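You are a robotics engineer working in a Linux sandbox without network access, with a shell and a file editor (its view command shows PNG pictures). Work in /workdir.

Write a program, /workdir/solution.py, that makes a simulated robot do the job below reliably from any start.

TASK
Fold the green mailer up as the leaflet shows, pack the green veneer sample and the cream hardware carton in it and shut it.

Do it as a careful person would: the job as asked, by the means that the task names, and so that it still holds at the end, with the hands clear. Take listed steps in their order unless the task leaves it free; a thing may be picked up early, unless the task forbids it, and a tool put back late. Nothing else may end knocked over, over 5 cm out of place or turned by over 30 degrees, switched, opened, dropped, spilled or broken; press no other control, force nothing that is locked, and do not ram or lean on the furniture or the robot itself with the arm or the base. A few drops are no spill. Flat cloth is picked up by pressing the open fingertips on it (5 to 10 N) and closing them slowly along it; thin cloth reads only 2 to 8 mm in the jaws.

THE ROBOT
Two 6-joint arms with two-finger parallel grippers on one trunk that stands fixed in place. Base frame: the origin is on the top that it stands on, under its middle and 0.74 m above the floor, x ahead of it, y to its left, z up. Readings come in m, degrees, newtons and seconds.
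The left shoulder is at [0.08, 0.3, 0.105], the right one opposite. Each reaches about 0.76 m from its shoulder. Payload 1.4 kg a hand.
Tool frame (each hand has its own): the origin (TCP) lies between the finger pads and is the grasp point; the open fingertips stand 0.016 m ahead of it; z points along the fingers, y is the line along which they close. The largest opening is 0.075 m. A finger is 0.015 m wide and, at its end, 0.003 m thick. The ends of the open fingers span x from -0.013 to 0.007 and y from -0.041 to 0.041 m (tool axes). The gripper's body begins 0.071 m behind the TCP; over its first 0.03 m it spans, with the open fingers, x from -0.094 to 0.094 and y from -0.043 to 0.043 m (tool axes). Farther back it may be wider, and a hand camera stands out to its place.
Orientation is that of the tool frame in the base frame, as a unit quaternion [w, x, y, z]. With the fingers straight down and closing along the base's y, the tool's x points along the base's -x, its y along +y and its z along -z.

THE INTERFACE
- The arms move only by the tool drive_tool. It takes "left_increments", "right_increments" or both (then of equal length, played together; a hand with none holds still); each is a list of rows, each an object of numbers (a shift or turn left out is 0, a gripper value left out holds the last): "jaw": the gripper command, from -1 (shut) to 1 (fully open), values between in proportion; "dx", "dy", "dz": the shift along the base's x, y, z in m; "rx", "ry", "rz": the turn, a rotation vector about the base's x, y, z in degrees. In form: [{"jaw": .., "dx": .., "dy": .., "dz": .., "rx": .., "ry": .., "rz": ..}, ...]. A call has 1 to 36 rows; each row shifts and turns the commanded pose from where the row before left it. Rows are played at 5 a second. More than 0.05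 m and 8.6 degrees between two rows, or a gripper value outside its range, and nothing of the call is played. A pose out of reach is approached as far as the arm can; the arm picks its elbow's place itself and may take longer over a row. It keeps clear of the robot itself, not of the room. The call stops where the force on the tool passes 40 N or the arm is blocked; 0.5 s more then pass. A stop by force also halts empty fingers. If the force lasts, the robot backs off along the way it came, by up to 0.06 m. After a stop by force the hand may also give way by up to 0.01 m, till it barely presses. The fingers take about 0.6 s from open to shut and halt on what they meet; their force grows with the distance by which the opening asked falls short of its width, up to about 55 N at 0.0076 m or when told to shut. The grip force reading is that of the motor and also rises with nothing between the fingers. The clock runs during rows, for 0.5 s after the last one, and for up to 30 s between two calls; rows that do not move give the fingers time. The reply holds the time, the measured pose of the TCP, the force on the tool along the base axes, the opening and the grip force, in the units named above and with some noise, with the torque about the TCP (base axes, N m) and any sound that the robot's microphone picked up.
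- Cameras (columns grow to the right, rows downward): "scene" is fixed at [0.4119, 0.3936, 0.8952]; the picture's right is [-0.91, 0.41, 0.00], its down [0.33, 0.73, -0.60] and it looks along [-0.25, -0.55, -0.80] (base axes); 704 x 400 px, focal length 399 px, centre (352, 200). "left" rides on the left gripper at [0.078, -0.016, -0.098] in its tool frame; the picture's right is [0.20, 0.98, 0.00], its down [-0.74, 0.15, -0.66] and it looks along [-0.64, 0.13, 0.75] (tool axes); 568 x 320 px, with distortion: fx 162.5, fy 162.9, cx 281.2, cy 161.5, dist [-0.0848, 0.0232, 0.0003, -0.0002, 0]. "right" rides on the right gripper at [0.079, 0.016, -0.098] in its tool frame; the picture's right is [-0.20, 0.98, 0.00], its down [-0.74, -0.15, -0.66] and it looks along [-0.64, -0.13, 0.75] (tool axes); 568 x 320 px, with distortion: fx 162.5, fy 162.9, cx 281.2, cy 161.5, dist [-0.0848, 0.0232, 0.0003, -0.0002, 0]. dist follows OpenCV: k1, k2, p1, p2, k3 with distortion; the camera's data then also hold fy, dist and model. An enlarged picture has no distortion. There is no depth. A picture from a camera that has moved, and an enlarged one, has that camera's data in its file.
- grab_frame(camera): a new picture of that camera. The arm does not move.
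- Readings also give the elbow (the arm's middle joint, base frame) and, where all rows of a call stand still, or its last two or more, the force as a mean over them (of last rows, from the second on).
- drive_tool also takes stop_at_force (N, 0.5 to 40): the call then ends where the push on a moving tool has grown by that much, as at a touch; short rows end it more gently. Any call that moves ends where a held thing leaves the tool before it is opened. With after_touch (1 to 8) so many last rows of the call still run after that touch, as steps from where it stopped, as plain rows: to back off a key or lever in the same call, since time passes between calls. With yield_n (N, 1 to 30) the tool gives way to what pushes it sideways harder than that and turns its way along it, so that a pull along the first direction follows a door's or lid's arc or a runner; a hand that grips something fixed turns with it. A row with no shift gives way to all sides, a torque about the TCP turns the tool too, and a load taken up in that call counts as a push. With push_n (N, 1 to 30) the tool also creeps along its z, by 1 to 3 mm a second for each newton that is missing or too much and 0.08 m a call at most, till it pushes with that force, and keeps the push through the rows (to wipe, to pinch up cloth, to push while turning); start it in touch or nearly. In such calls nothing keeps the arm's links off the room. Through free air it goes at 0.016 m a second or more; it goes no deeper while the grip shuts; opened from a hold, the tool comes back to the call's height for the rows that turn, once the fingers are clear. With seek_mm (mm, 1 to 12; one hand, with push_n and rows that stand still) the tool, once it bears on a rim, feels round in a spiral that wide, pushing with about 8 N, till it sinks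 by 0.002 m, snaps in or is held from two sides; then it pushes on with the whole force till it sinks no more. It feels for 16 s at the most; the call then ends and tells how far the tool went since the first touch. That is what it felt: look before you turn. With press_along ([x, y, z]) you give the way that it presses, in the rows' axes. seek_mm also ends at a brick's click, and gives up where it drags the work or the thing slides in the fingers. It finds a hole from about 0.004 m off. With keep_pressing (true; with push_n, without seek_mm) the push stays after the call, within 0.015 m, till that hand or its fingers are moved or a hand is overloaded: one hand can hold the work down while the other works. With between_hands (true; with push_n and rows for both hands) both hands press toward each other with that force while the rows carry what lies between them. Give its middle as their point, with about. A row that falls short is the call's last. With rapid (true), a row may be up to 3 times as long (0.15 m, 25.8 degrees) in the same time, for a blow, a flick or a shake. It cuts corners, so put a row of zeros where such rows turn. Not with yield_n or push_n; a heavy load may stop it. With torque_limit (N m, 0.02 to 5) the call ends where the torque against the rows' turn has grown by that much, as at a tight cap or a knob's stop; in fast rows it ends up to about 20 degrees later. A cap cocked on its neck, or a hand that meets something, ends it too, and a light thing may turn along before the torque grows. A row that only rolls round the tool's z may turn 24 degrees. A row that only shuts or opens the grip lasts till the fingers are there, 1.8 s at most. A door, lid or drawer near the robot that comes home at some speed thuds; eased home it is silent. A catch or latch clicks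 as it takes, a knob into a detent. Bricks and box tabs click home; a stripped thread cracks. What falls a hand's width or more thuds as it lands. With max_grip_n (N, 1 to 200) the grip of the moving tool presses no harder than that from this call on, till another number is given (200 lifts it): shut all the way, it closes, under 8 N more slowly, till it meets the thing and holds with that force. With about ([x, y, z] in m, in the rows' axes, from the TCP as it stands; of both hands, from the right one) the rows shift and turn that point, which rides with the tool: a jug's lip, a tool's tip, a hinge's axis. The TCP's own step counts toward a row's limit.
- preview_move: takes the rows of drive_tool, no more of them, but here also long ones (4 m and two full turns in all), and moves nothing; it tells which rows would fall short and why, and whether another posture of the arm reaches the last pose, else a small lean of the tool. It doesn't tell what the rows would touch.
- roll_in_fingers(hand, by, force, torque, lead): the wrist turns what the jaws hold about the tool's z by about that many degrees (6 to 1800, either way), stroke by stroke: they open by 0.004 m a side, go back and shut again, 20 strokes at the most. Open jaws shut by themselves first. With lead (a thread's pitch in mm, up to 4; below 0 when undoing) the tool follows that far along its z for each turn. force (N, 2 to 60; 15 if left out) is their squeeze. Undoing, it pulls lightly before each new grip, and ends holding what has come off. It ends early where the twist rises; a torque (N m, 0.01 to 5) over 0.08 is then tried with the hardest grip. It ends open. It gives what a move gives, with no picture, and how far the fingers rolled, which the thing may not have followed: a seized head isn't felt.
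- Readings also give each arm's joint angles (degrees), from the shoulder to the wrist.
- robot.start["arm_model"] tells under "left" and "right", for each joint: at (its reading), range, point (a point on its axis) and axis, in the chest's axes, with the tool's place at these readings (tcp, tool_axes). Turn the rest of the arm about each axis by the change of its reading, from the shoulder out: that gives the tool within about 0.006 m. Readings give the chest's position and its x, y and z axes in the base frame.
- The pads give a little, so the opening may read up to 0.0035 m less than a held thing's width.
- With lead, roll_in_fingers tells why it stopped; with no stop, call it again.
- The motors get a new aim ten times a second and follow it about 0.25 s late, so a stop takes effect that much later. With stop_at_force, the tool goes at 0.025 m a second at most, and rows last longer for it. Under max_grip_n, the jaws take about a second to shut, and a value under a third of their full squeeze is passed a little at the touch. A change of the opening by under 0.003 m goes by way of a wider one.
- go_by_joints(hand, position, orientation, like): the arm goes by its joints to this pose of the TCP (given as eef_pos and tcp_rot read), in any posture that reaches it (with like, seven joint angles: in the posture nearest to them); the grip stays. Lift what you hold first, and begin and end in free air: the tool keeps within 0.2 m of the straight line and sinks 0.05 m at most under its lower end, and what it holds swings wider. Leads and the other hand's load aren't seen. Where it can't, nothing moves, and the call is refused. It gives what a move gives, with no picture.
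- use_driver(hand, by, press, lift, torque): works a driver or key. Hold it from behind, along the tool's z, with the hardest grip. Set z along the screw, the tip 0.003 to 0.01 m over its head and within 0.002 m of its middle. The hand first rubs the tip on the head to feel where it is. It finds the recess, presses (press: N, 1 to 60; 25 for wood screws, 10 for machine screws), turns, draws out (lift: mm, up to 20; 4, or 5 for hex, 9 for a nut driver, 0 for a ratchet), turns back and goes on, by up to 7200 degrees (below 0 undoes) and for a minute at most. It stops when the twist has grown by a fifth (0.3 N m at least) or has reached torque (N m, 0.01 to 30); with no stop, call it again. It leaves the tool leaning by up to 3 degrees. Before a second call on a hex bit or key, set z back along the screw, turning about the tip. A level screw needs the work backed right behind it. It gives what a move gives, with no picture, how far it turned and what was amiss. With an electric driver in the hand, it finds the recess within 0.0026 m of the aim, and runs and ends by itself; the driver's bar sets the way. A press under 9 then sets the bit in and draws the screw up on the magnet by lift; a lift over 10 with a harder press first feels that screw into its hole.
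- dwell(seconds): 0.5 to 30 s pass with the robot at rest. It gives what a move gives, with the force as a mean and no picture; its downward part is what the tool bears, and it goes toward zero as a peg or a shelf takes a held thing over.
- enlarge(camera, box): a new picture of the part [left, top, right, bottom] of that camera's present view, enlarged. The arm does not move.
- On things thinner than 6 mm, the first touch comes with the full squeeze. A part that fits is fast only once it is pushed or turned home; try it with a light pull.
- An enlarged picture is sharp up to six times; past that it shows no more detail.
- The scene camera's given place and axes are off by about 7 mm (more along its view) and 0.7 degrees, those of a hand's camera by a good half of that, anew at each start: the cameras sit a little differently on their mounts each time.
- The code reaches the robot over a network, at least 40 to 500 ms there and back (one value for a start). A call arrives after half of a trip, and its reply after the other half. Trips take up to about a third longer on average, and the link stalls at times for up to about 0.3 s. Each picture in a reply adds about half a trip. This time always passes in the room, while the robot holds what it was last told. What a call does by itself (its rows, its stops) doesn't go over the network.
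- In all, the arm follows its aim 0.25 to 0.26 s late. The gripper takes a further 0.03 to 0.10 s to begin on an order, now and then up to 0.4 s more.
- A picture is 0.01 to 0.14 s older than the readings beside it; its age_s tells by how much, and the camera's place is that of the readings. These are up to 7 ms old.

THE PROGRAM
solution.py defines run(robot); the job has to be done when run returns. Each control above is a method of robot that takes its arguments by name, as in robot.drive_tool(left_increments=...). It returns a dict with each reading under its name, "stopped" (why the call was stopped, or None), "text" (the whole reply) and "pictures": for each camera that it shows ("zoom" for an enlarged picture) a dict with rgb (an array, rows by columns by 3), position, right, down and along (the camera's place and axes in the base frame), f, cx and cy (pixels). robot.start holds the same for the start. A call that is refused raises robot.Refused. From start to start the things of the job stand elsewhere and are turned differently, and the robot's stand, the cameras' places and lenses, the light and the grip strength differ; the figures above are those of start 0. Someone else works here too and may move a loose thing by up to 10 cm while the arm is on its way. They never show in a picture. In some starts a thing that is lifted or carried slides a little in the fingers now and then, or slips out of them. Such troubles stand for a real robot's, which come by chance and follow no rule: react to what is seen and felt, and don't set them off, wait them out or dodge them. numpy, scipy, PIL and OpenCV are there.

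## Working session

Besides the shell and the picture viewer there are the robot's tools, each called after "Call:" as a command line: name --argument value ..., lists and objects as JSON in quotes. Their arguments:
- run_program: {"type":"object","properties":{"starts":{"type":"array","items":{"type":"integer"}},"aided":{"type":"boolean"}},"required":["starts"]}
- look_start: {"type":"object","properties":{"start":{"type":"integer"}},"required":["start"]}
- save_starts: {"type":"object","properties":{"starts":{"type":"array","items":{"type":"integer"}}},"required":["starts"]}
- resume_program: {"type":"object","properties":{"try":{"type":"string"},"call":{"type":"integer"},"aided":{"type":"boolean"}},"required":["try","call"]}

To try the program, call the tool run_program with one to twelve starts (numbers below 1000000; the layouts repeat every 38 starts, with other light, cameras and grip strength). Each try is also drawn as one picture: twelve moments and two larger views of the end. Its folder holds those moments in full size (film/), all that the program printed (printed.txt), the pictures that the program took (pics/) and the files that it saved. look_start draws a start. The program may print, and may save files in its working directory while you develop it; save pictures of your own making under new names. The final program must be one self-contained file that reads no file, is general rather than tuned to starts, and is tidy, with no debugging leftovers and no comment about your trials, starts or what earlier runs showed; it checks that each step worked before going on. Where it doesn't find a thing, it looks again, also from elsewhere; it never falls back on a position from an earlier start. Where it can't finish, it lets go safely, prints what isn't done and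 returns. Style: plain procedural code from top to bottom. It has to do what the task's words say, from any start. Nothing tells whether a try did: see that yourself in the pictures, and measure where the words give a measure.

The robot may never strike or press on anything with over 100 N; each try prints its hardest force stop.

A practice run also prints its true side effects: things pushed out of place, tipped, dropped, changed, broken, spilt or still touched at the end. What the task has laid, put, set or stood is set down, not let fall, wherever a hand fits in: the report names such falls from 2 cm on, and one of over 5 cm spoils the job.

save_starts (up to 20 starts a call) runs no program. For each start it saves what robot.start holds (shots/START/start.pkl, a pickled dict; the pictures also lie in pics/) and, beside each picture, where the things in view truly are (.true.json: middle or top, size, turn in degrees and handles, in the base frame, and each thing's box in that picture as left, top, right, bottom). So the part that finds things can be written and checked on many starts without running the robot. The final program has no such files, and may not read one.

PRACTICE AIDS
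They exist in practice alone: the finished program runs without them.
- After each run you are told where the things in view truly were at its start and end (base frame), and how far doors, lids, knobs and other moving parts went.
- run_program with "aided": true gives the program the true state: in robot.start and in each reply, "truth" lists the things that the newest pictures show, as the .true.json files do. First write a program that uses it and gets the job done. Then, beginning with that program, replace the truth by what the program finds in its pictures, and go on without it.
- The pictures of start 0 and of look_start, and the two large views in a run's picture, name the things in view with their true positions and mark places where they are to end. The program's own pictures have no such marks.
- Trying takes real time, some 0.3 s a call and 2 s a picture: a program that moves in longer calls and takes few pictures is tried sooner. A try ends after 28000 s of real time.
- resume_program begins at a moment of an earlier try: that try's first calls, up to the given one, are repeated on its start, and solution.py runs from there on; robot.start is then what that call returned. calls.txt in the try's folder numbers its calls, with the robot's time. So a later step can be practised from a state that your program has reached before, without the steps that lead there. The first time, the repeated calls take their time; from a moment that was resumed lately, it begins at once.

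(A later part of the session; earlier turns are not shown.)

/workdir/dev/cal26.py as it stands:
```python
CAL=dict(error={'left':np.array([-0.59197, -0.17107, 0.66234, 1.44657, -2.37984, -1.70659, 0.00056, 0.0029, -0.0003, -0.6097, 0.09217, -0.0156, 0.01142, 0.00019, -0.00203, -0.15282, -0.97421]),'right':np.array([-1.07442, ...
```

```bash
cd /workdir && cat src/3_move.py src/5_folds.py src/6_steps.py
```

```text
# ---------------------------------------------------------------- moving

def tool_axes(along, camera_side):
    """The tool's axes from the way its fingers point and the side that its camera is on."""
    z = unit(np.asarray(along, float))
    x = unit(camera_side - z * (z @ camera_side))
    return np.column_stack([x, np.cross(z, x), z])


def leaning(to_u, to_v, camera):
    """The axes of a tool that points down, its camera at that heading, with its body leant over."""
    return turn_of([-to_v, to_u, 0]) @ tool_axes(-Z, rot(Z, camera)[:, 0])


def step(point, R, width, finger=0, force=(0, 0, 0), pace=0.03):
    """A waypoint with the fingertips' middle, or the tip of finger 1 or -1, at the point, pressing with the force."""
    at = TIP + finger * width / 2 * Y
    return dict(p=np.asarray(point, float) - R @ at, R=R, width=width, at=at, force=np.asarray(force, float), pace=pace)


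def backed_off(way, distance, direction=None):
    """The waypoint drawn back along the fingers, or moved in the given direction, without its force."""
    direction = -way['R'][:, 2] if direction is None else direction
    return dict(way, p=way['p'] + distance * direction, force=np.zeros(3))


def placed(ways, R, t):
    return [dict(way, p=t + R @ way['p'], R=R @ way['R'], force=R @ way['force']) for way in ways]


def on_box(ways, box):
    return placed(ways, rot(Z, box['yaw']), np.array([box['x'], box['y'], 0]))


def mirrored(ways, side):
    """The waypoints for the mailer's + side, turned into those for the given side."""
    M = np.array([side, 1, 1.])
    return [dict(way, p=way['p'] * M, R=M[:, None] * way['R'] * [1, side, 1], at=way['at'] * [1, side, 1],
                 force=way['force'] * M) for way in ways]


def between(a, b, share):
    way = {key: a[key] + (b[key] - a[key]) * share for key in ('p', 'width', 'at', 'force', 'pace')}
    return dict(way, R=turn_of(turn_between(a['R'], b['R']) * share) @ a['R'])


def postures(hand, ways):
    """The joint commands for the waypoints: the soft joints are aimed past them to make the force."""
    p, R, at, force = (np.array([way[key] for way in ways]) for key in ('p', 'R', 'at', 'force'))
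    q = true_inverse(hand, p, R)
    places, axes = true_forward(hand, q)[2:]
    torques = joint_torques(places, axes, p + np.einsum('nij,nj->ni', R, at), force)
    return q + (MOTOR_GIVE + LINK_GIVE) * torques


def take_pose(hand):
    """Take the pose where the hand stands as the one last commanded."""
    STATE['command'][hand] = joints(hand)
    p, R = true_forward(hand, joints(hand))[:2]
    STATE['way'][hand] = step(p + R @ TIP, R, opening(hand))


def play(tracks, **options):
    """Send each hand's postures and openings, one a row."""
    rows = {}
    for hand, (q, widths) in tracks.items():
        if joint_room(q[-1]) < 0 or joint_room(q).min() < min(0, joint_room(STATE['command'][hand])) - 0.5:
            raise Trouble('the %s arm cannot reach a pose' % hand)
        p, R = forward(hand, np.vstack([STATE['command'][hand], q]))[:2]
        numbers = np.c_[np.diff(p, axis=0), turn_between(R[:-1], R[1:]), np.clip(np.array(widths) / OPEN * 2 - 1, -1, 1)]
        rows[hand] = [dict(zip(('dx', 'dy', 'dz', 'rx', 'ry', 'rz', 'jaw'), row)) for row in numbers.tolist()]
    for first in range(0, len(q), 36):
        reply = STATE['robot'].drive_tool(**{hand + '_increments': rows[hand][first:first + 36] for hand in rows}, **options)
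        STATE['reading'] = reply
        STATE['heard'] += reply['text']
        if reply['stopped'] or 'out of reach' in reply['text']:
            for hand in tracks:
                take_pose(hand)
            raise Trouble('a move was cut short (%s)' % (reply['stopped'] or 'out of reach'))
    for hand, (q, widths) in tracks.items():
        STATE['command'][hand] = q[-1]


def move_hands(paths, rest=0, **options):
    """Take the hands through their waypoints together, on straight lines."""
    fine = {hand: [STATE['way'][hand]] for hand in paths}
    for goals in zip(*paths.values()):
        legs = [(hand, fine[hand][-1], goal) for hand, goal in zip(paths, goals)]
        count = max(max(np.linalg.norm(b['p'] - a['p']), np.linalg.norm(turn_between(a['R'], b['R'])) / 250,
                        abs(b['width'] - a['width'])) / b['pace'] + np.linalg.norm(b['force'] - a['force']) / 5
                    for _, a, b in legs)
        for hand, a, b in legs:
            fine[hand] += [between(a, b, share) for share in np.linspace(0, 1, int(count + 0.99) + 1)[1:-1]] + [b]
    fine = {hand: ways[1:] + ways[-1:] * rest for hand, ways in fine.items()}
    play({hand: (postures(hand, ways), [way['width'] for way in ways]) for hand, ways in fine.items()}, **options)
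    for hand, ways in fine.items():
        STATE['way'][hand] = ways[-1]


def move(hand, ways, rest=0, **options):
    move_hands({hand: ways}, rest, **options)


def route(hand, goal, width):
    """Postures that lead through free air to the goal, or None."""
    start, other = STATE['command'][hand], arm_balls(OTHER[hand], joints(OTHER[hand]), OPEN)

    def room(q):
        return arm_room(hand, q, width, STATE['box'], other)
    first, last = np.minimum(room(np.array([start, goal])) - 0.002, 0.02)

    def free(q):
        away = [abs(q - end).max(-1) * 0.0006 for end in (start, goal)]
        return (room(q) > np.minimum(0.02, np.minimum(first + away[0], last + away[1]))).all(0)
    if free(np.linspace(start, goal, 50)):
        return [start, goal]
    rng = np.random.default_rng(0)
    for spread in (10, 15, 20, 25, 30, 40, 50):
        ends = np.linspace(start, goal, 9)[rng.integers(0, 4, (150, 2)) + [0, 5]]
        bends = np.clip(ends + spread * (rng.normal(size=(150, 1, 6)) + 0.5 * rng.normal(size=ends.shape)),
                        JOINT_LOW + 4, JOINT_HIGH - 4)
        tries = np.concatenate([0 * bends[:, :1] + start, bends, 0 * bends[:, :1] + goal], 1)
        for count in (2, 7):
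            tries = tries[free(np.linspace(tries[:, :-1], tries[:, 1:], count)).all(1)]
        for corners in tries[np.argsort(abs(np.diff(tries, axis=1)).max(2).sum(1))]:
            if free(np.linspace(corners[:-1], corners[1:], 40)).all():
                return list(corners)
    return None


def travel(hand, way):
    """Go through free air to the waypoint."""
    corners = route(hand, postures(hand, [way])[0], max(way['width'], opening(hand)))
    if corners is None:
        raise Trouble('the %s arm finds no free way' % hand)
    q = np.vstack([np.linspace(a, b, 100) for a, b in zip(corners, corners[1:])])
    p, R = forward(hand, q)[:2]
    effort = np.max([np.linalg.norm(np.diff(p, axis=0), axis=1) / 0.04, abs(np.diff(q, axis=0)).max(1) / 9,
                     np.linalg.norm(turn_between(R[:-1], R[1:]), axis=1) / 8], 0)
    effort = np.r_[0, np.cumsum(effort)]
    marks = np.linspace(0, effort[-1], int(effort[-1]) + 2)[1:]
    q = np.column_stack([np.interp(marks, effort, column) for column in q.T])
    play({hand: (q, [STATE['way'][hand]['width']] * (len(q) // 3) + [way['width']] * (len(q) - len(q) // 3))})
    STATE['way'][hand] = way


def visit(hand, ways, **options):
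    travel(hand, ways[0])
    move(hand, ways[1:], **options)


def let_go(hand):
    """Open the fingers a little and draw them back."""
    take_pose(hand)
    way = dict(STATE['way'][hand], width=min(OPEN, opening(hand) + 0.02))
    for distance in (0.07, 0.04, 0.02, 0):
        away = backed_off(way, distance, unit(Z - 2 * way['R'][:, 2]))
        if joint_room(postures(hand, [away])[0]) > 0:
            return move(hand, [way, way, away])


def pause(seconds):
    STATE['reading'] = STATE['robot'].dwell(seconds=seconds)


# ---------------------------------------------------------------- the hands' paths, in the mailer's axes

def tipped(out, camera_side, angle):
    return tool_axes(out * sin(angle) - Z * cos(angle), camera_side)


def pinch_lift_path(hinge, out, reach, camera_side, top):
    """One finger presses beside the hinge, the other nips the flap's edge, and the hand tips over and back."""
    def axes(angle):
        return tipped(out, camera_side, angle)
    outer, wide = np.sign(axes(0)[:, 1] @ out), min(OPEN, reach + 0.014)
    beside = hinge + out * (reach + 0.005)
    heel = beside - wide * out + CARD * Z
    ways = [step(beside + 0.06 * Z, axes(-6), wide, outer),
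            step(beside + 0.008 * Z, axes(-6), wide, outer, pace=0.02),
            step(beside, axes(-6), wide, outer, -4 * Z, pace=0.004),
            step((beside + heel) / 2, axes(-3.5), wide, 0, -16 * Z)]
    for share in (0.25, 0.5, 0.75, 1, 1):
        width = wide - share * 0.005
        way = step(heel + out * width / 2 * (1 - 0.6 * share) - 0.001 * Z, axes(share - 3.5), width, -0.6 * share * outer, -18 * Z)
        ways.append(dict(way, width=wide - 0.016 * share))
    for angle, press in [(a, 18) for a in np.r_[0, np.linspace(4, top, int(top / 7.4) + 1)]] + [(top, 6), (12, 5)]:
        way = step(heel + 0.003 * sin(angle) * Z, axes(angle), wide - 0.005 - 0.003 * sin(angle), -outer, -press * Z, 0.016)
        ways.append(dict(way, width=wide - 0.022))
    return ways + [step(heel + 0.004 * Z, axes(5), OPEN, -outer), step(heel + 0.07 * Z, axes(0), OPEN, -outer)]


def grip(u, v, heading, side, width=0):
    """The fingertips either side of the flat card at (u, v), pointing along the heading, the camera to one side."""
    along = rot(Z, heading)[:, 0]
    return step([u, v, CARD / 2], tool_axes(along, side * np.cross(Z, along)), width, pace=0.02)


def on_panel(way, name, box, **changes):
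    return placed([way], *panel_frames(dict(box, **changes))[name])[0]


# ---------------------------------------------------------------- the steps

def hand_room(ways, box, names):
    """The least gap between a hand, fingertips aside, and the named panels."""
    hand = 'left'
    return min((card_distance(panel_frames(box), balls[:, :3], names) - balls[:, 3]).min()
               for balls in (tool_balls(hand, way['p'], way['R'], way['width']) for way in ways))


def slide(poses):
    """Press on the mailer's bottom and slide it through the poses, as far as one stroke goes."""
    box, best = STATE['box'], (-1, None, None)
    raised = [name for name in NAMES if sum(box.get(n, 0) for n in ancestors(name)) > 10]
    for turn in range(0, 360, 15):
        press = step(CARD * Z, tool_axes(-Z, rot(Z, turn)[:, 0]), OPEN, force=-8 * Z, pace=0.025)
        ways = [on_box([press], pose)[0] for pose in poses]
        if raised and hand_room(ways[:1], box, raised) < 0.006:
            continue
        for hand in SIDE:
            q = postures(hand, [backed_off(way, 0.04) for way in ways])
            room = np.minimum.accumulate(np.minimum(joint_room(q) - 4, 1000 * arm_room(hand, q, OPEN) - 5))
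            count = (room > 0).sum()
            if count and count + min(room[count - 1], 20) / 40 > best[0]:
                best = (count + min(room[count - 1], 20) / 40, hand, ways[:count])
    _, hand, ways = best
    if hand is None:
        raise Trouble('no hand reaches the mailer')
    visit(hand, [backed_off(ways[0], 0.04), backed_off(ways[0], 0.008), dict(ways[0], pace=0.004)] + ways
          + [ways[-1], backed_off(ways[-1], 0), backed_off(ways[-1], 0.04)])
    STATE['box'] = dict(box, **{key: poses[len(ways) - 1][key] for key in ('x', 'y', 'yaw')})
    return hand, len(ways)


def poses_through(*places):
    rows = [np.array(places[:1], float)]
    for a, b in zip(np.array(places, float), np.array(places[1:], float)):
        rows.append(np.linspace(a, b, 2 + int(max(np.linalg.norm((b - a)[:2]) / 0.02, abs(b - a)[2] / 6)))[1:])
    return [dict(x=x, y=y, yaw=yaw) for x, y, yaw in np.vstack(rows)]


def carry(poses):
    """Take the mailer by its front wall and slide it through the poses, as far as one stroke goes."""
    box, best = STATE['box'], (0, None, None)
    for hand, side, lean, wall in product(SIDE, (1, -1), (-25, 0, 25), (70, 90, 105)):
        hold = on_panel(grip(0, -0.078, 90 + lean, side), 'front', FLAT, front=wall)
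        ways = [on_box([hold], pose)[0] for pose in poses]
        q = np.array([postures(hand, [backed_off(way, distance) for way in ways]) for distance in (0, 0.06)])
        room = np.minimum.accumulate(np.minimum(joint_room(q) - 3, 1000 * arm_room(hand, q, OPEN) - 8).min(0))
        count = (room > 0).sum()
        if count and count + min(room[count - 1], 20) / 40 > best[0]:
            best = (count + min(room[count - 1], 20) / 40, hand, ways[:count])
    _, hand, ways = best
    if hand is None:
        raise Trouble('no hand reaches the front wall')
    first, last = dict(ways[0], width=OPEN), dict(ways[-1], width=OPEN)
    visit(hand, [backed_off(first, 0.06), first] + ways[:1] * 4 + ways + [last, last, backed_off(last, 0.06)], max_grip_n=200)
    STATE['box'] = dict(box, **poses[len(ways) - 1])
    return hand, len(ways)
```

```bash
cd /workdir && cat dev/x.py dev/x1.py dev/x2.py dev/x2b.py dev/opt.py dev/lib.py tmp/o1.py; cat mk mo lg
```

```text
# ---- experiment helpers
import pickle,traceback,re
from PIL import Image
np.set_printoptions(precision=4,suppress=True,linewidth=170)
DBG=dict(T={},pics=[],seen=set(),n=0)
def log(*a):
    if 'f' not in DBG: DBG['f']=open('log.txt','w')
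    print(*a,file=DBG['f']); DBG['f'].flush()
TN={'front':'front wall','back':'back wall','lid':'lid','tuck':'tuck flap'}
for t_,s_ in (('+','right'),('-','left')): TN.update({'outer'+t_:s_+' outer wall','top'+t_:s_+' wall top','inner'+t_:s_+' inner wall','front ear'+t_:s_+' front ear','back ear'+t_:s_+' back ear','wing'+t_:s_+' lid wing'})
SH=lambda n:''.join(w[0] for w in n.split())+n[-1] if n[-1] in '+-' else n[0].upper()
def tbox(T=None):
    T=T or DBG['T']; m=T['green mailer']
    b=dict(STATE.get('box',FLAT),x=m['centre'][0],y=m['centre'][1],yaw=m['yaw'],**{n:T['green mailer '+t]['now'] for n,t in TN.items() if 'green mailer '+t in T})
    return b
def sbox(b,names=NAMES[1:]): return 'M%.0f,%.0f,%.0f '%(b['x']*1000,b['y']*1000,b['yaw'])+' '.join('%s=%.0f'%(SH(n),b[n]) for n in names if abs(b[n])>0.9)
def tstate():
    if 'green mailer' not in DBG['T']: return ''
    b=tbox(); old=DBG.setdefault('old',dict(FLAT)); ch=[n for n in NAMES[1:] if abs(b[n]-old[n])>1.4]; old.update({n:b[n] for n in ch}); t=DBG['T']['green mailer']['tilt']
    return 'M%.0f,%.0f,%.0f '%(b['x']*1000,b['y']*1000,b['yaw'])+('tilt%d '%t if t else '')+' '.join('%s=%.0f'%(SH(n),b[n]) for n in ch)
class Spy:
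    def __init__(s,r): s.r=r; s.start=r.start; s.Refused=r.Refused; s.upd(r.start)
    def upd(s,r):
        for x in r.get('truth') or []: DBG['T'][x['name']]=x
    def __getattr__(s,n):
        def f(**k):
            r=getattr(s.r,n)(**k); s.upd(r); DBG['n']+=1
            ex=[l for l in r.get('text','').split('\n') if l and not re.match('time|left_|right_|chest|left joints|right joints|stops so far',l)]
            if ex and n in('drive_tool','dwell'): log('  !',DBG['n'],re.sub(r'\(the readings are.*one','',' | '.join(ex))[:200])
            for c,p in (r.get('pictures') or {}).items(): DBG['pics'].append((DBG['n'],k.get('camera'),p,{a:b for a,b in STATE['reading'].items() if a not in('pictures','truth')},dict(DBG['T'])))
            return r
        return f
def say(tag,h=None):
    s=''
    if h:
        w=STATE['way'][h]; p,R=true_forward(h,joints(h))[:2]; B=rot(Z,STATE['box']['yaw']); r=STATE['reading']
        s='%s err%s rot%s F%s w%.1f g%.0f'%(h[0],np.round(1000*(p+R@w['at']-w['p']-w['R']@w['at'])@B).astype(int),np.round(turn_between(w['R'],R)@B).astype(int),np.round(np.array(r[h+'_contact_force'])@B).astype(int),1000*opening(h),r[h+'_grip_force'])
    log('#%d'%DBG['n'],tag,s,tstate())
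def shot(name,cam='scene',at=(0,0,0.05),rad=0.16):
    if cam!='scene': im=STATE['robot'].grab_frame(camera=cam)['pictures'][cam]['rgb']
    else:
        c=DBG.get('sc') or DBG.setdefault('sc',snap('scene')); b=STATE['box']; p=rot(Z,b['yaw'])@at+[b['x'],b['y'],0]; uv=project(c,p); s=rad*c['fx']/np.linalg.norm(p-c['p'])
        im=STATE['robot'].enlarge(camera='scene',box=[int(max(0,uv[0]-s)),int(max(0,uv[1]-s)),int(min(704,uv[0]+s)),int(min(400,uv[1]+s))])['pictures']['zoom']['rgb']
    Image.fromarray(im).save(name+'.png')
def sync():
    if not hasattr(STATE['robot'].r,'rep'): STATE['box']=tbox()
    return STATE['box']
def begin(robot,**saved):
    STATE.update(robot=Spy(robot),reading=robot.start,error={h:ERROR_GUESS for h in SIDE},command={},way={},mount={},heard='',obstacles=np.zeros((0,4)),doubt={n:[0.0008]*3+[0.15]*3 for n in('left','right','scene')})
    STATE.update(saved)
    if 'left_eef_pos' not in robot.start: pause(0.5)
    for h in SIDE: take_pose(h)
    DBG['sc']=snap('scene'); STATE['box']=dict(FLAT,**saved['box']) if 'box' in saved else tbox(); sync()
def run(robot):
    try: main(robot)
    except Exception: log('\n'.join(l[:140] for l in traceback.format_exc().split('\n') if not re.match(r'\s*[~^]',l))[-600:])
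    finally: pickle.dump(DBG['pics'],open('pics.pkl','wb'))
def rm(h,ways):
    q=postures(h,ways); m=np.minimum(q-JOINT_LOW,JOINT_HIGH-q); i,j=np.unravel_index(m.argmin(),m.shape); return '%.0f(J%d@%d)'%(m.min(),j+1,i)
PARK=np.array([-10,-20,103,70,90,0.])
def qway(h,q,w=OPEN):
    p,R=true_forward(h,np.array(q,float))[:2]; return step(p+R@TIP,R,w)
def park(h): travel(h,qway(h,PARK))
import contextlib
@contextlib.contextmanager
def tr(*hs):
    try: yield
    except Trouble as e:
        log('TROUBLE',str(e)[:40],'line',traceback.extract_tb(e.__traceback__)[1].line[:60])
        for h in hs: let_go(h)
def jr(h,ways): return joint_room(postures(h,ways)).min()
def ar(h,ways,w=0): return 1000*arm_room(h,postures(h,ways),w).min()
def gap2(A,B):
    a,b=arm_balls('left',postures('left',A),0),arm_balls('right',postures('right',B),0); return 1000*min(ball_gap(i,j) for i,j in zip(a,b))
_play=play
def play(tracks,**o):
    for h,(q,w) in tracks.items():
        m=joint_room(q)
        if m.min()<2: log('@ tight',h,'row',m.argmin(),'of',len(q),np.round(q[m.argmin()]),[f.line[:50] for f in traceback.extract_stack() if f.name=='main'])
    _play(tracks,**o)
def main(robot):
    begin(robot,**CAL); park('left'); h='right'
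    for n in range(5):
      snap(h); say('off'); box=sync()
      if box['front']>38: break
      with tr(h):
        H=np.array([-0.03,-0.0565,0]); ways=pinch_lift_path(H,-Y,0.0608*cos(box['front']),-X,55)
        visit(h,on_box(ways[:-4],box),max_grip_n=22); say('top',h)
        move(h,on_box(ways[-4:],box))
    with tr(h):
      box=sync(); ax=lambda t:tool_axes(-Y*sin(t)-Z*cos(t),-X); f=np.sign(ax(0)[:,1]@Y); heel=H+[0,0.004,0.003]
      move(h,on_box([step(heel+0.05*Z,ax(0),0.06,f),step(heel+0.008*Z,ax(0),0.06,f),step(heel,ax(0),0.06,f,-12*Z,pace=0.005)],box),max_grip_n=22); say('heel',h)
      for w in (0.04,0.02,0.003):
        move(h,on_box([step(heel,ax(0),w,f,-12*Z,pace=0.005)],box)); say(w,h)
      for t in (30,58):
        move(h,on_box([step(H+0.0015*Z-0.009*ax(t)[:,2],ax(t),0,0,-4*Z,0.02)],box),max_grip_n=200); say(t,h)
      shot('b')
      move(h,on_box([step(H+0.0015*Z-0.011*ax(-6)[:,2],ax(-6),w,pace=0.02) for w in (0,0.04)],box),rest=2); say('open',h)
      move(h,[backed_off(STATE['way'][h],0.08)])
    park(h); shot('c'); say('parked'); box=sync()
    P=poses_through((box['x'],box['y'],box['yaw']),(0.3,0,box['yaw']-10),(0.3,0,-60),(0.21,0,-90)); h,n=slide(P); log(h,n,len(P)); park(h); shot('e',rad=0.3); box=sync(); say(''); h='left'
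    for n in range(3):
      with tr(h):
        box=sync(); ways=pinch_lift_path(np.array([-0.106,0.0565,0]),Y,0.0555*cos(box['back']),-X,50)
        visit(h,on_box(ways[:-4],box),max_grip_n=22); shot(f'f{n}',h); say('top',h)
        move(h,on_box(ways[-4:-2]+[dict(ways[-2],width=ways[0]['width']),dict(ways[-1],width=ways[0]['width'])],box)); shot(f'g{n}'); say('off')
      if tbox()['back']>14: break
def main(robot):
    begin(robot,**CAL,box=dict(x=.27,y=-.016,yaw=-87,front=65))
    box=sync(); H=lambda t,z=0,w=0:dict(backed_off(on_panel(grip(0.03,-0.078,112,-1),'front',box,front=t),z,Z),width=w)
    visit('right',[backed_off(H(78,0,0.06),0.06),H(78,0,0.06),H(70),H(70),H(70)]); box=dict(box,x=.25,y=-.02,yaw=-90)
    W=lambda t,w,a=-17:on_panel(grip(-0.105,0.175,a,-1),'wing-',box,back=t,**{'wing-':w})
    U,V=rot(Z,box['yaw']).T[:2]; g=backed_off(W(0,28),1,0.038*Z-0.015*V); pre=dict(backed_off(W(0,30,0),1,-0.08*U+0.04*Z-0.015*V),width=OPEN)
    travel('left',pre)
    for z in (0.12,0.145,0.17):
        move('right',[H(52,z)],rest=3); shot('a',rad=0.25); say('lifted','right')
        move('left',[dict(g,width=OPEN)]); shot('b','left')
        move('left',[g],rest=2); say('gripped','left')
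        if opening('left')>0.001: break
        move('left',[dict(g,width=OPEN),pre])
    for t,f in ((24,80),(50,90),(75,90),(100,75),(120,65),(128,65),(70,65)):
        move_hands({'left':[W(t,28-28*t/125)],'right':[H(f)]}); snap('scene'); say(t,'left')
        if t==120: shot('c',rad=0.25)
    g=dict(W(65,8),width=0.06); move('left',[g,g,backed_off(g,0.06)]); sync(); park('left'); shot('d',rad=0.25); say('done')
def main(robot):
    begin(robot,**CAL,box=dict(x=.25,y=-.02,yaw=-90,front=65))
    box=dict(FLAT,x=.25,y=-.02,yaw=-90); H=lambda t,z=0,w=0:dict(backed_off(on_panel(grip(0.03,-0.078,112,-1),'front',box,front=t),z,Z),width=w)
    W=lambda t,w,F=0,lid=0:on_panel(dict(grip(-0.105,0.17,-17,-1),force=F*Z),'wing-',box,back=t,lid=lid,**{'wing-':w})
    V=rot(Z,box['yaw'])[:,1]
    if hasattr(robot,'rep'): travel('right',H(52,.12)); travel('left',backed_off(W(0,28),.038,Z))
    for h in SIDE: STATE['way'][h]['width']=0
    move_hands({'left':[W(18,25)],'right':[H(68)]}); say('down','left')
    P=on_box([step([0.03,-0.025,CARD+0.002],on_panel(grip(0,0,112,-1),'front',FLAT,front=65)['R'],0,force=-16*Z,pace=0.01)],box)[0]
    move('right',[H(68,0,0.025),H(68,0,0.025),backed_off(H(68,0,0.025),0.06),backed_off(P,0.08),backed_off(P,0.018,Z),backed_off(P,0.002,Z),P],rest=2); say('press','right')
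    snap('scene'); b=sync(); box=dict(box,x=b['x'],y=b['y'],yaw=b['yaw'])
    def W2(t,w,F,wd=0.03):
        R=grip(0,0,-17,-1)['R']; return on_panel(step([-0.1,0.173,0],R,wd,-np.sign(R[2,1]),F*Z,0.02),'wing-',box,back=t,**{'wing-':w})
    for t,w,F in ((20,25,0),(45,20,1.5),(70,12,1.5),(95,5,1.5),(118,0,1.5),(126,0,2),(134,0,2),(60,5,0)):
        move('left',[W2(t,w,F)]); snap('scene'); say(t,'left')
        if t==134: shot('c',rad=0.25)
    g=W2(52,5,0,0.06); move('left',[g,g,backed_off(g,0.06)]); sync(); park('left'); shot('d',rad=0.25); say('done')
exec(open('/workdir/dev/lib.py').read())
from functools import lru_cache
from scipy.optimize import differential_evolution
def seg(a,b,d=4): a,b=np.array(a,float),np.array(b,float); return np.linspace(a,b,max(2,int(np.linalg.norm(b-a)/d)+1))
@lru_cache(99)
def cloud(w,s=-1):
    """balls in the tool frame, mm"""
    P=[]
    for z in (16,13,10,6,2,-2,-6,-10,-15,-20,-25,-30,-35,-40,-45,-50,-57):
        x0=np.interp(-z,[-16,0,20,37,47,51],[-4,-19,-38,-55,-75,-95]); t=np.interp(-z,[-16,0,12,20,35,50,58],[3,4.5,7,10,16,22,24])
        for sg in(1,-1):
            for y in ((w/2+t,) if w<3 else (w/2,w/2+t)): P.append(seg((x0,sg*y,z),(8,sg*y,z),5 if z>-12 else 9))
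    for z in(-58,-72,-86):
        c=[(-96,-44,z),(8,-44,z),(8,44,z),(-96,44,z)]
        for a,b in zip(c,c[1:]+c[:1]): P.append(seg(a,b,9))
    P=np.vstack(P); P=np.c_[P,0*P[:,0]]
    B=[(-44,0,-100,29),(-44,0,-125,29),(-80,0,-95,18),(-44,0,-166,42),(85,-16*s,-108,17)]+[(*p,5) for p in seg((-15,0,-122),(70,-16*s,-112),10)]
    return np.vstack([P,B])/1000
def pts(way,s=-1):
    c=cloud(round(way['width']*1000),s); return way['p']+c[:,:3]@way['R'].T,c[:,3]
def gaps(way,box,s=-1,names=NAMES):
    P,r=pts(way,s); F=panel_frames(box); d={n:1000*(card_distance(F,P,[n])-r).min() for n in names}; d['table']=1000*(P[:,2]-r).min(); return d
def touch(way,box,name,s=-1,face=-1):
    """shift the way along the panel's normal till the hand just touches its outer (face -1) side; returns way, contact (flat mm), shift"""
    R,t=panel_frames(box)[name]; P,r=pts(way,s); f=(P-t)@R; ins=(beyond_outline(name,f)<r+0.001); depth=np.where(ins,-face*(f[:,2]-CARD/2)+CARD/2+r,-9); i=depth.argmax()
    return dict(way,p=way['p']+face*depth[i]*R[:,2]),1000*f[i,:2],1000*depth[i]
def fine(ways,boxes,n=3):
    W,B=[ways[0]],[boxes[0]]
    for a,b,c,d in zip(ways,ways[1:],boxes,boxes[1:]):
        for s in np.linspace(0,1,n+1)[1:]: W.append(between(a,b,s)); B.append({k:c[k]+(d[k]-c[k])*s for k in c})
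    return W,B
def reach(h,ways,pose,other=None):
    b=dict(zip(('x','y','yaw'),pose)); w=on_box(ways,b); q=inverse(h,np.array([a['p'] for a in w]),np.array([a['R'] for a in w])); j=joint_room(q).min()
    o=None if other is None else arm_balls(OTHER[h],postures(OTHER[h],on_box([other],b))[0],0)
    return min(j,1000*arm_room(h,q,0,None,o).min()+5) if j>-10 else j
def tip(way): return np.round(1000*(way['p']+way['R']@TIP)).astype(int)
def optimise(f,bounds,it=25,pop=8,seed=0):
    r=differential_evolution(lambda x:-f(x),bounds,maxiter=it,popsize=pop,seed=seed,polish=False,tol=0); return np.round(r.x)
def soft(v): v=np.minimum(np.array(v,float),30); return v.min()+0.15*v.mean()
A=(.24,0,-90)
import glob as _g
for _f in sorted(_g.glob('/workdir/src/*.py'))+['/workdir/dev/x.py']: exec(compile(open(_f).read(),_f,'exec'))
STATE.update(error={h:ERROR_GUESS for h in SIDE},command={},way={},mount={},heard='',obstacles=np.zeros((0,4)),doubt={n:[0.01]*3+[4]*3 for n in('left','right','scene')})
def grid(xs,ys,ws): return np.stack(np.meshgrid(xs,ys,ws,indexing='ij'),-1)
def scan(h,ways,G,w=0):
    """min(joint room, arm room mm+5) of box-frame ways over pose grid G"""
    p=np.array([a['p'] for a in ways]); R=np.array([a['R'] for a in ways]); g=G.reshape(-1,3); B=rot(Z,g[:,2])[:,None]
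    q=inverse(h,(B@p[...,None])[...,0]+np.c_[g[:,:2],0*g[:,0]][:,None],B@R); m=joint_room(q).min(1); ok=m>0
    if ok.any(): m[ok]=np.minimum(m[ok],1000*arm_room(h,q[ok],w).min(1)+5)
    return m.reshape(G.shape[:-1])
def show(S,G):
    for j in range(G.shape[1])[::-1]: print('%5.2f'%G[0,j,0,1],' | '.join(''.join('.' if v<3 else str(min(9,int(v//3))) for v in S[i,j]) for i in range(G.shape[0])))
exec(open('/workdir/dev/opt.py').read()); import sys
hold=mirrored([step([0.03,-0.025,CARD],on_panel(grip(0,0,112,-1),'front',FLAT,front=65)['R'],0)],-1)[0]
name=sys.argv[1]+' ear+'; sv=1 if 'back' in name else -1
base=dict(FLAT,front=62,back=63,lid=3,**{'wing+':10})
def f(x,show=False):
    ways,boxes,info=[],[],[]
    for e in (-12,0,30,60,90,120):
        s=max(e,0)/120; o=x[:3]*(1-s)+x[3:6]*s; box=dict(base,**{name:e}); R,t=panel_frames(box)[name]
        w,c,d=touch(step(t+R@[0.131,sv*0.0565+sv*x[6]/1000,0],leaning(*o),0),box,name); ways.append(w); boxes.append(box); info.append((c,d,o))
    G=[gaps(w,b,names=[n for n in NAMES if n!=name and n[-1]!='-']) for w,b in zip(*fine(ways,boxes,2))]
    g=min(min(d.values()) for d in G); r=[reach('right',ways,P,hold) for P in (A,(.235,-.1,-62),(.235,.1,-118))]; d=max(i[1] for i in info)
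    if show:
        for w,i in zip(ways,info): print(tip(w),np.round(i[2]),'contact',np.round(i[0]),round(i[1]))
        print('gap',g,'reach',r)
    return soft([2*g,r[0],r[1]+10,r[2]+10,40-3*d])
f(optimise(f,[(0,65),(-45,30),(-170,60)]*2+[(20,36)]),1)
#!/bin/bash
cd /workdir; if [ -z "$1" ]; then cat src/*.py > solution.py; else cat src/*.py dev/x.py "$@" > solution.py; fi
#!/bin/bash
# build + mock: ./mo START files...
s=$1; shift; cd /workdir; ./mk "$@" && python3 dev/mock.py $s; grep -E -B3 'Error|Trouble|Refused' tmp/mock/log.txt | cut -c1-160; grep -E 'TROUBLE|^@' tmp/mock/log.txt | cut -c1-200; true
#!/bin/bash
if [ -z "$1" ] || [ "$1" = "-" ]; then n=$(ls /workdir/runs | tail -1 | cut -c1-3); else n=$(printf %03d $1); fi
for d in /workdir/runs/${n}_*$2; do echo "== $(basename $d)"; sed 's/  */ /g; s/\[ /[/g; s/ \]/]/g; s/stops so far: [0-9]*, the hardest at [0-9]* N//' $d/log.txt; done
```

```bash
cd /workdir && cat src/4_see.py; cat tmp/t1.py; ./lg 29; cat dev/mock.py
```

```text
# ---------------------------------------------------------------- seeing

def rim_samples(step=0.005):
    rows = []
    for k, name in enumerate(NAMES):
        outline = PANELS[name]['outline']
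        for a, b in zip(outline, np.roll(outline, -1, 0)):
            length = np.linalg.norm(b - a)
            n = max(1, int(length / step))
            for t in (np.arange(n) + 0.5) / n:
                p = a + (b - a) * t
                if not (name == 'front' and abs(p[0]) < 0.013 and p[1] < -0.1):
                    rows.append([k, *p, *(b - a) / length])
    return np.array(rows)


RIM = rim_samples()


def project(cam, points):
    d = (points - cam['p']) @ cam['R']
    z = np.maximum(d[..., 2], 1e-3)
    x, y = d[..., 0] / z, d[..., 1] / z
    k1, k2, p1, p2, k3 = cam['dist']
    r2 = np.minimum(x * x + y * y, 8)
    g = 1 + r2 * (k1 + r2 * (k2 + r2 * k3))
    return np.stack([cam['cx'] + cam['fx'] * (x * g + 2 * p1 * x * y + p2 * (r2 + 2 * x * x)),
                     cam['cy'] + cam['fy'] * (y * g + 2 * p2 * x * y + p1 * (r2 + 2 * y * y))], -1)


def camera_of(picture):
    rgb = cv2.GaussianBlur(picture['rgb'].astype(np.float32), (0, 0), 0.7)
    return dict(rgb=rgb, p=np.array(picture['position'], float),
                R=np.column_stack([picture['right'], picture['down'], picture['along']]),
                fx=picture['f'], fy=picture.get('fy', picture['f']), cx=picture['cx'] - 0.5, cy=picture['cy'] - 0.5,
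                dist=picture.get('dist', [0] * 5))


def panel_hits(frames, eye, points):
    """For each panel and each ray from the eye through a point: where it is hit (1 = at the point)."""
    hits = np.full((len(NAMES), len(points)), np.inf)
    for k, name in enumerate(NAMES):
        R, t = frames[name]
        o, d = (eye - t) @ R, (points - eye) @ R
        s = ((CARD if o[2] > 0 else 0) - o[2]) / (d[:, 2] + 1e-12)
        p = o[:2] + s[:, None] * d[:, :2]
        hits[k] = np.where((beyond_outline(name, p) < 0.0005) & (s > 0), s, np.inf)
    return hits


def hidden_by(spheres, eye, points):
    ray = points - eye
    length = np.linalg.norm(ray, axis=1)
    c = spheres[:, :3] - eye
    along = np.clip(ray @ c.T / length[:, None], 0, length[:, None])
    miss = (c * c).sum(1) - 2 * along * (ray @ c.T) / length[:, None] + along ** 2
    return ((miss < spheres[:, 3] ** 2) & ((c * c).sum(1) > (spheres[:, 3] + 0.03) ** 2)).any(1)


def sample(image, uv):
    uv = uv.astype(np.float32)
    return cv2.remap(image, uv[..., 0], uv[..., 1], cv2.INTER_LINEAR, borderMode=cv2.BORDER_REPLICATE)


def greenness(rgb):
    return (rgb[..., 1] - rgb[..., 0]) / (rgb[..., 1] + rgb[..., 0] + 12)


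def outline_in_view(frames, cam):
    """The points of the box's silhouette that the camera sees, with their normals in the picture."""
    k = RIM[:, 0].astype(int)
    R = np.array([frames[n][0] for n in NAMES])[k]
    t = np.array([frames[n][1] for n in NAMES])[k]
    facing = ((cam['p'] - t) * R[:, :, 2]).sum(1) > CARD / 2
    P = t + np.einsum('nij,nj->ni', R, np.c_[RIM[:, 1:3], facing * CARD])
    along = np.einsum('nij,nj->ni', R[:, :, :2], RIM[:, 3:5]) * np.where(facing, 1, -1)[:, None]
    ray = P - cam['p']
    out = np.cross(ray, along)
    out *= (3 / cam['fx'] * (ray @ cam['R'][:, 2]) / np.linalg.norm(out, axis=1) + 0.003 / np.linalg.norm(out, axis=1))[:, None]
    uv = project(cam, P)
    tangent = project(cam, P + 0.001 * along) - uv
    normal = np.c_[-tangent[:, 1], tangent[:, 0]] / (np.linalg.norm(tangent, axis=1)[:, None] + 1e-9)
    height, width = cam['rgb'].shape[:2]
    ok = (ray @ cam['R'][:, 2] > 0.02) & (uv > 4).all(1) & (uv < (width - 5, height - 5)).all(1)
    ok &= np.isinf(panel_hits(frames, cam['p'], P + out)).all(0)
    ok &= ~hidden_by(cam['robot'], cam['p'], P)
    return k[ok], P[ok], uv[ok], normal[ok]


def edge_offsets(cam, uv, normal, reach):
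    """How far along each normal the green ends, in pixels; nan where it does not."""
    t = np.arange(-reach - 3, reach + 3.1, 0.5)
    rgb = sample(cam['rgb'], uv[:, None] + t[None, :, None] * normal[:, None])
    green, excess = greenness(rgb), rgb[..., 1] - rgb[..., 0]
    drop = excess[:, 3:-7] - excess[:, 7:-3]
    real = (green[:, :-10] > 0.09) & (green[:, 10:] < 0.06)
    real[:, 1:-1] &= (drop[:, 1:-1] >= drop[:, 2:]) & (drop[:, 1:-1] >= drop[:, :-2])
    real &= drop > 0.35 * (excess[:, :-10] - excess[:, 10:])
    real[:, [0, -1]] = False
    t = t[5:-5]
    best = np.clip(np.where(real, -abs(t), -1e9).argmax(1), 1, len(t) - 2)
    i = np.arange(len(uv))
    a, b, c = drop[i, best - 1], drop[i, best], drop[i, best + 1]
    return np.where(real[i, best], t[best] + 0.25 * (a - c) / np.minimum(a - 2 * b + c, -1e-6), np.nan)


def ancestors(name):
    return [] if name is None else [name] + ancestors(PANELS[name]['parent'])


MOVED_BY = {n: np.array([n in ancestors(m) for m in NAMES]) for n in NAMES}


def fit_box(box, cams, free, reaches=(24, 16, 10, 6, 4, 3, 3)):
    """Adjust the values named in free (name -> how far it may be off), and each camera, to the pictures."""
    box, cams, names = dict(box), [dict(c) for c in cams], list(free)
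    sigma = np.r_[[free[n] for n in names], np.ravel([c['sigma'] for c in cams])]
    total = np.zeros(len(sigma))
    for reach in reaches:
        frames = panel_frames(box)
        rows, offsets = [np.zeros((0, len(sigma)))], [np.zeros(0)]
        for j, cam in enumerate(cams):
            k, P, uv, normal = outline_in_view(frames, cam)
            off = edge_offsets(cam, uv, normal, reach) if len(k) else np.zeros(0)
            cam['seen'] = (k, uv, normal, off)
            grad = np.stack([((project(cam, P + 1e-4 * e) - uv) * normal).sum(1) * 1e4 for e in np.eye(3)], 1)
            J = np.zeros((len(k), len(sigma)))
            for i, name in enumerate(names):
                if name in 'xy':
                    J[:, i] = grad[:, 'xy'.index(name)]
                    continue
                R, t = frames.get(name, frames['base'])
                axis, at = (Z, t) if name == 'yaw' else (R @ PANELS[name]['axis'], t + R @ PANELS[name]['hinge'])
                J[:, i] = np.radians((np.cross(axis, P - at) * grad).sum(1)) * MOVED_BY.get(name, MOVED_BY['base'])[k]
            J[:, len(names) + 6 * j:][:, :6] = -np.c_[grad, np.radians(np.cross(P - cam['pivot'], grad))]
            rows.append(J[np.isfinite(off)])
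            offsets.append(off[np.isfinite(off)])
        J, off = np.vstack(rows) * sigma, np.concatenate(offsets)
        step = np.zeros(len(sigma))
        for scale in (reach / 2, reach / 3, reach / 5, reach / 5):
            w = 0.25 / (1 + ((off - J @ step) / max(scale, 0.6)) ** 2) ** 2 / max(1, reach / 4) ** 2
            H = J.T @ (J * w[:, None]) + np.eye(len(sigma))
            step = np.linalg.solve(H, J.T @ (w * off) - total)
        total += step
        step = step * sigma
        for name, d in zip(names, step):
            box[name] += d
        for cam, d in zip(cams, step[len(names):].reshape(-1, 6)):
            turn = turn_of(d[3:])
            cam['p'], cam['R'] = cam['pivot'] + d[:3] + turn @ (cam['p'] - cam['pivot']), turn @ cam['R']
            cam['pivot'] = cam['pivot'] + d[:3]
    return box, cams, np.linalg.inv(H) * np.outer(sigma, sigma)


def hand_camera(cam):
    """Set a hand's camera where the arm's errors, as far as they are known, put it."""
    error = STATE['error'][cam['name']]
    p, R = true_forward(cam['name'], cam['q'])[:2]
    return dict(cam, p=p + R @ (cam['mount'][0] + error[6:9]), R=R @ turn_of(error[9:12]) @ cam['mount'][1], pivot=p)


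def view_of(name, picture):
    """A picture with its camera's corrected place, and the balls of the robot that may hide things in it."""
    cam = dict(camera_of(picture), name=name, sigma=STATE['doubt'][name],
               robot=np.vstack([POST] + [arm_balls(hand, joints(hand), opening(hand)) for hand in SIDE]))
    if name == 'scene':
        p, R = STATE.setdefault('scene', (cam['p'], cam['R']))
        return dict(cam, p=p, R=R, pivot=p)
    p, R = read_pose(name)
    mount = STATE['mount'].setdefault(name, ((cam['p'] - p) @ R, Rotation.from_matrix(R.T @ cam['R']).as_matrix()))
    return hand_camera(dict(cam, q=joints(name), mount=mount))


def snap(name):
    return view_of(name, STATE['robot'].grab_frame(camera=name)['pictures'][name])


def agreement(cam):
    """The share of the expected outline that was found in the picture."""
    off = cam['seen'][3]
    return (abs(off) < 1.2).sum() / (len(off) + 10)


def solve_errors(sightings, places):
    """Find both arms' errors, and the mailer's places, from where the hands' cameras saw it."""
    hands = list(SIDE)
    spread = np.r_[ERROR_SPREAD, ERROR_SPREAD, [0.03, 0.03, 5] * len(places)]
    guess = np.r_[ERROR_GUESS, ERROR_GUESS, np.ravel(places)]
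    values = np.r_[STATE['error'][hands[0]], STATE['error'][hands[1]], np.ravel(places)]
    for round_ in range(6):
        H, g = np.diag(spread ** -2.0), (guess - values) / spread ** 2
        for cam, k, seen_p, seen_R, doubt in sightings:
            x, y, yaw = values[34 + 3 * k:][:3]
            now, middle = hand_camera(cam), np.array([x, y, 0])
            p, R, joint_places, axes = true_forward(cam['name'], cam['q'])
            turn = rot(Z, yaw) @ seen_R @ now['R'].T
            miss = np.r_[middle + rot(Z, yaw) @ seen_p + turn @ (p - now['p']) - p, turn_between(np.eye(3), turn)]

            def turning(about, at):
                return np.c_[np.radians(np.cross(about, p - at)), about].T
            J = np.zeros((6, len(values)))
            J[:, 17 * hands.index(cam['name']):][:, :17] = np.c_[
                turning(axes, joint_places), np.r_[R, 0 * R], turning(R.T, now['p']), np.eye(6, 3),
                turning(np.eye(2, 3), foot_of(cam['name']))]
            J[:, 34 + 3 * k:][:, :3] = -np.c_[np.eye(6, 2), turning(Z[None], middle)]
            weight = np.linalg.inv(doubt + np.diag([0.0005] * 3 + [0.1] * 3) ** 2)
            if round_ > 1:
                weight /= 1 + miss @ weight @ miss / 12
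            H += J.T @ weight @ J
            g += J.T @ weight @ miss
        values = values + np.linalg.solve(H, g)
        STATE['error'] = {hands[0]: values[:17], hands[1]: values[17:34]}
    return values[34:].reshape(-1, 3)


exec(open('dev/lib.py').read()); import glob
K={}; exec(open('dev/kin.py').read(),K)
q=np.array([20,10,100,50,60,40.])
for h in SIDE: print(abs(forward(h,q)[0]-K['fk'](h,q)[0]).max(),abs(forward(h,q)[1]-K['fk'](h,q)[1]).max(),abs(inverse(h,*forward(h,q)[:2])-q).max(),abs(true_inverse(h,*true_forward(h,q)[:2])-q).max())
np.set_printoptions(precision=1)
for d in sorted(glob.glob('runs/019*')):
    P=pickle.load(open(d+'/pics.pkl','rb')); box=tbox({x['name']:x for x in P[0][3]}); STATE.pop('scene',0); STATE.update(mount={},error={h:ERROR_GUESS for h in SIDE}); S=[]
    B,t=panel_frames(box)['base']
    for name,pic,r,_ in P[2:]:
        STATE['reading']=r; cam=view_of(name.rstrip('0123456789'),pic); b,(c,),cov=fit_box(box,[cam],{})
        S.append((cam,0,(c['p']-t)@B,B.T@c['R'],cov))
    def tips(pl): return np.array([(true_forward(s[0]['name'],s[0]['q'])[0]-[*pl[0,:2],0])@rot(Z,pl[0,2]) for s in S])
    sub=tips(solve_errors(S[::2],[[box['x'],box['y'],box['yaw']]])); pl=solve_errors(S,[[box['x'],box['y'],box['yaw']]])
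    print(d,1000*(pl[0,:2]-t[:2]),'%.1f'%(pl[0,2]-box['yaw']),'7 vs 14 pics',1000*np.sqrt(((sub-tips(pl))**2).mean(0)))
    if d.endswith('26'):
        src=open('src/4_see.py').read(); exec(src[src.index('def solve_errors'):].replace('[0.03, 0.03, 5]','[1e-5,1e-5,1e-3]'))
        solve_errors(S,[[box['x'],box['y'],box['yaw']+0.3]]); STATE['reading']=P[1][2]; print(P[0][1]['along'],P[1][1]['along'],P[1][1]['cx'])
        b,(c,),cov=fit_box(dict(box,yaw=box['yaw']+0.3),[dict(view_of('scene',P[1][1]),sigma=[.007]*3+[.7]*3)],{}); print(agreement(c),1000*(c['p']-P[1][1]['position']))
        open('dev/cal26.py','w').write('CAL=dict(error={%s},scene=(np.array(%s),np.array(%s)))\n'%(','.join('%r:np.array(%s)'%(h,STATE['error'][h].round(5).tolist()) for h in SIDE),c['p'].round(5).tolist(),c['R'].round(6).tolist()))
== 029_start26
#4 down l err[0 4 -5] rot[1 0 0] F[0 2 0] w2.4 g33 M242,-18,-91 tilt5 F=64 B=12 L=10 w-=24
#5 press r err[6 -6 0] rot[-1 -1 1] F[0 -1 17] w0.0 g46 M240,-18,-91 F=60 B=10 L=8
#8 20 l err[-6 4 -14] rot[2 2 0] F[-1 2 0] w30.4 g1 M240,-18,-91 L=4 w-=22
#10 45 l err[-4 7 -8] rot[2 1 1] F[0 3 -1] w30.4 g1 M240,-18,-91 B=29 L=11 w-=27
#12 70 l err[-5 11 -5] rot[4 1 2] F[-1 3 1] w30.4 g1 M240,-18,-91 B=52
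#14 95 l err[-4 9 -4] rot[3 0 2] F[-1 2 2] w30.4 g1 M240,-18,-91 B=79 L=9 w-=22
#16 118 l err[-3 5 -5] rot[3 -1 1] F[-1 2 2] w30.4 g1 M240,-18,-91 B=107 L=7 w-=18
@ tight left row 1 of 2 [31. -54. 173. -8. 43. -50.] ["move('left',[W2(t,w,F)]); snap('scene'); say(t,'le"]
 ! 17 left hand out of reach, approached as far as the arm can: row 2 (row 2: joint 3 at its end (1 is at the shoulder); short by 0.004 m and 1.0 degrees) | the right forearm leant on something, up to 6 N
in(robot)
 File "solution.py", line 831, in main
 move('left',[W2(t,w,F)]); snap('scene'); say(t,'left')
 File "solution.py", line 359, in move
 move_hands({hand: ways}, rest, **options)
 File "solution.py", line 353, in move_hands
 play({hand: (postures(hand, ways), [way['width'] for way in ways]) for hand, ways in fine.items()}, **options)
 File "solution.py", line 815, in play
 _play(tracks,**o)
 File "solution.py", line 337, in play
 raise Trouble('a move was cut short (%s)' % (reply['stopped'] or 'out of reach'))
<run_path>.Trouble: a move was cut short (out of reach)

"""kinematic stand-in: python3 dev/mock.py START [file]"""
import sys,os,pickle,json,numpy as np,time
from scipy.spatial.transform import Rotation as Ro
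K={}; exec(open('/workdir/dev/kin.py').read(),K)
class Mock:
    class Refused(Exception): pass
    def __init__(s,n):
        s.start=pickle.load(open(f'/workdir/shots/{n}/start.pkl','rb')); s.start['truth']=json.load(open(f'/workdir/shots/{n}/pics/000_scene.true.json'))['things']
        s.P={h:(np.array(s.start[h+'_eef_pos']),Ro.from_quat(s.start[h+'_tcp_rot'],scalar_first=True).as_matrix()) for h in('left','right')}; s.w={'left':.075,'right':.075}; s.t=0; s.calls=0
    def rep(s,text=''):
        s.calls+=1; r=dict(time=s.t,stopped=None,text=text,truth=s.start['truth'],pictures={})
        for h,(p,R) in s.P.items():
            r.update({h+'_eef_pos':list(p),h+'_tcp_rot':list(Ro.from_matrix(R).as_quat(scalar_first=True)),h+'_contact_force':[0,0,0],h+'_mean force':[0,0,0],h+'_moment':[0,0,0],h+'_width':s.w[h],h+'_grip_force':0,h+'_joint angles':list(np.insert(K['ik'](h,p,R)[0],2,0))})
        return r
    def dwell(s,seconds): s.t+=seconds; return s.rep()
    def drive_tool(s,**k):
        text=''
        for h in s.P:
            rows=k.get(h+'_increments')
            if rows is None: continue
            assert 1<=len(rows)<=36
            for i,d in enumerate(rows):
                t=np.array([d.get(a,0) for a in('dx','dy','dz')]); w=np.array([d.get(a,0) for a in('rx','ry','rz')])
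                if np.linalg.norm(t)>0.05 or np.linalg.norm(w)>8.6: raise s.Refused(f'row too long {t} {w}')
                p,R=s.P[h]; p=p+t; R=Ro.from_rotvec(w,degrees=True).as_matrix()@R; q,m=K['ik'](h,p,R)
                if m<-1: text=f'{h} hand out of reach {np.round(q)}'; break
                s.P[h]=(p,R)
                if 'jaw' in d: s.w[h]=(d['jaw']+1)*.0375
            s.t+=len(rows)*.2+.5
        return s.rep(text)
    def grab_frame(s,camera): return dict(pictures={camera:s.start['pictures'][camera]},truth=s.start['truth'])
    def enlarge(s,camera,box): return dict(pictures={'zoom':s.start['pictures'][camera]},truth=s.start['truth'])
if __name__=='__main__':
    os.makedirs('/workdir/tmp/mock',exist_ok=True); src=open(sys.argv[2] if len(sys.argv)>2 else '/workdir/solution.py').read(); os.chdir('/workdir/tmp/mock')
    g={}; exec(compile(src,'/workdir/solution.py','exec'),g); m=Mock(int(sys.argv[1])); t=time.time(); g['run'](m); print('mock: sim %.0f s, %d calls, cpu %.1f s'%(m.t,m.calls,time.time()-t))
```

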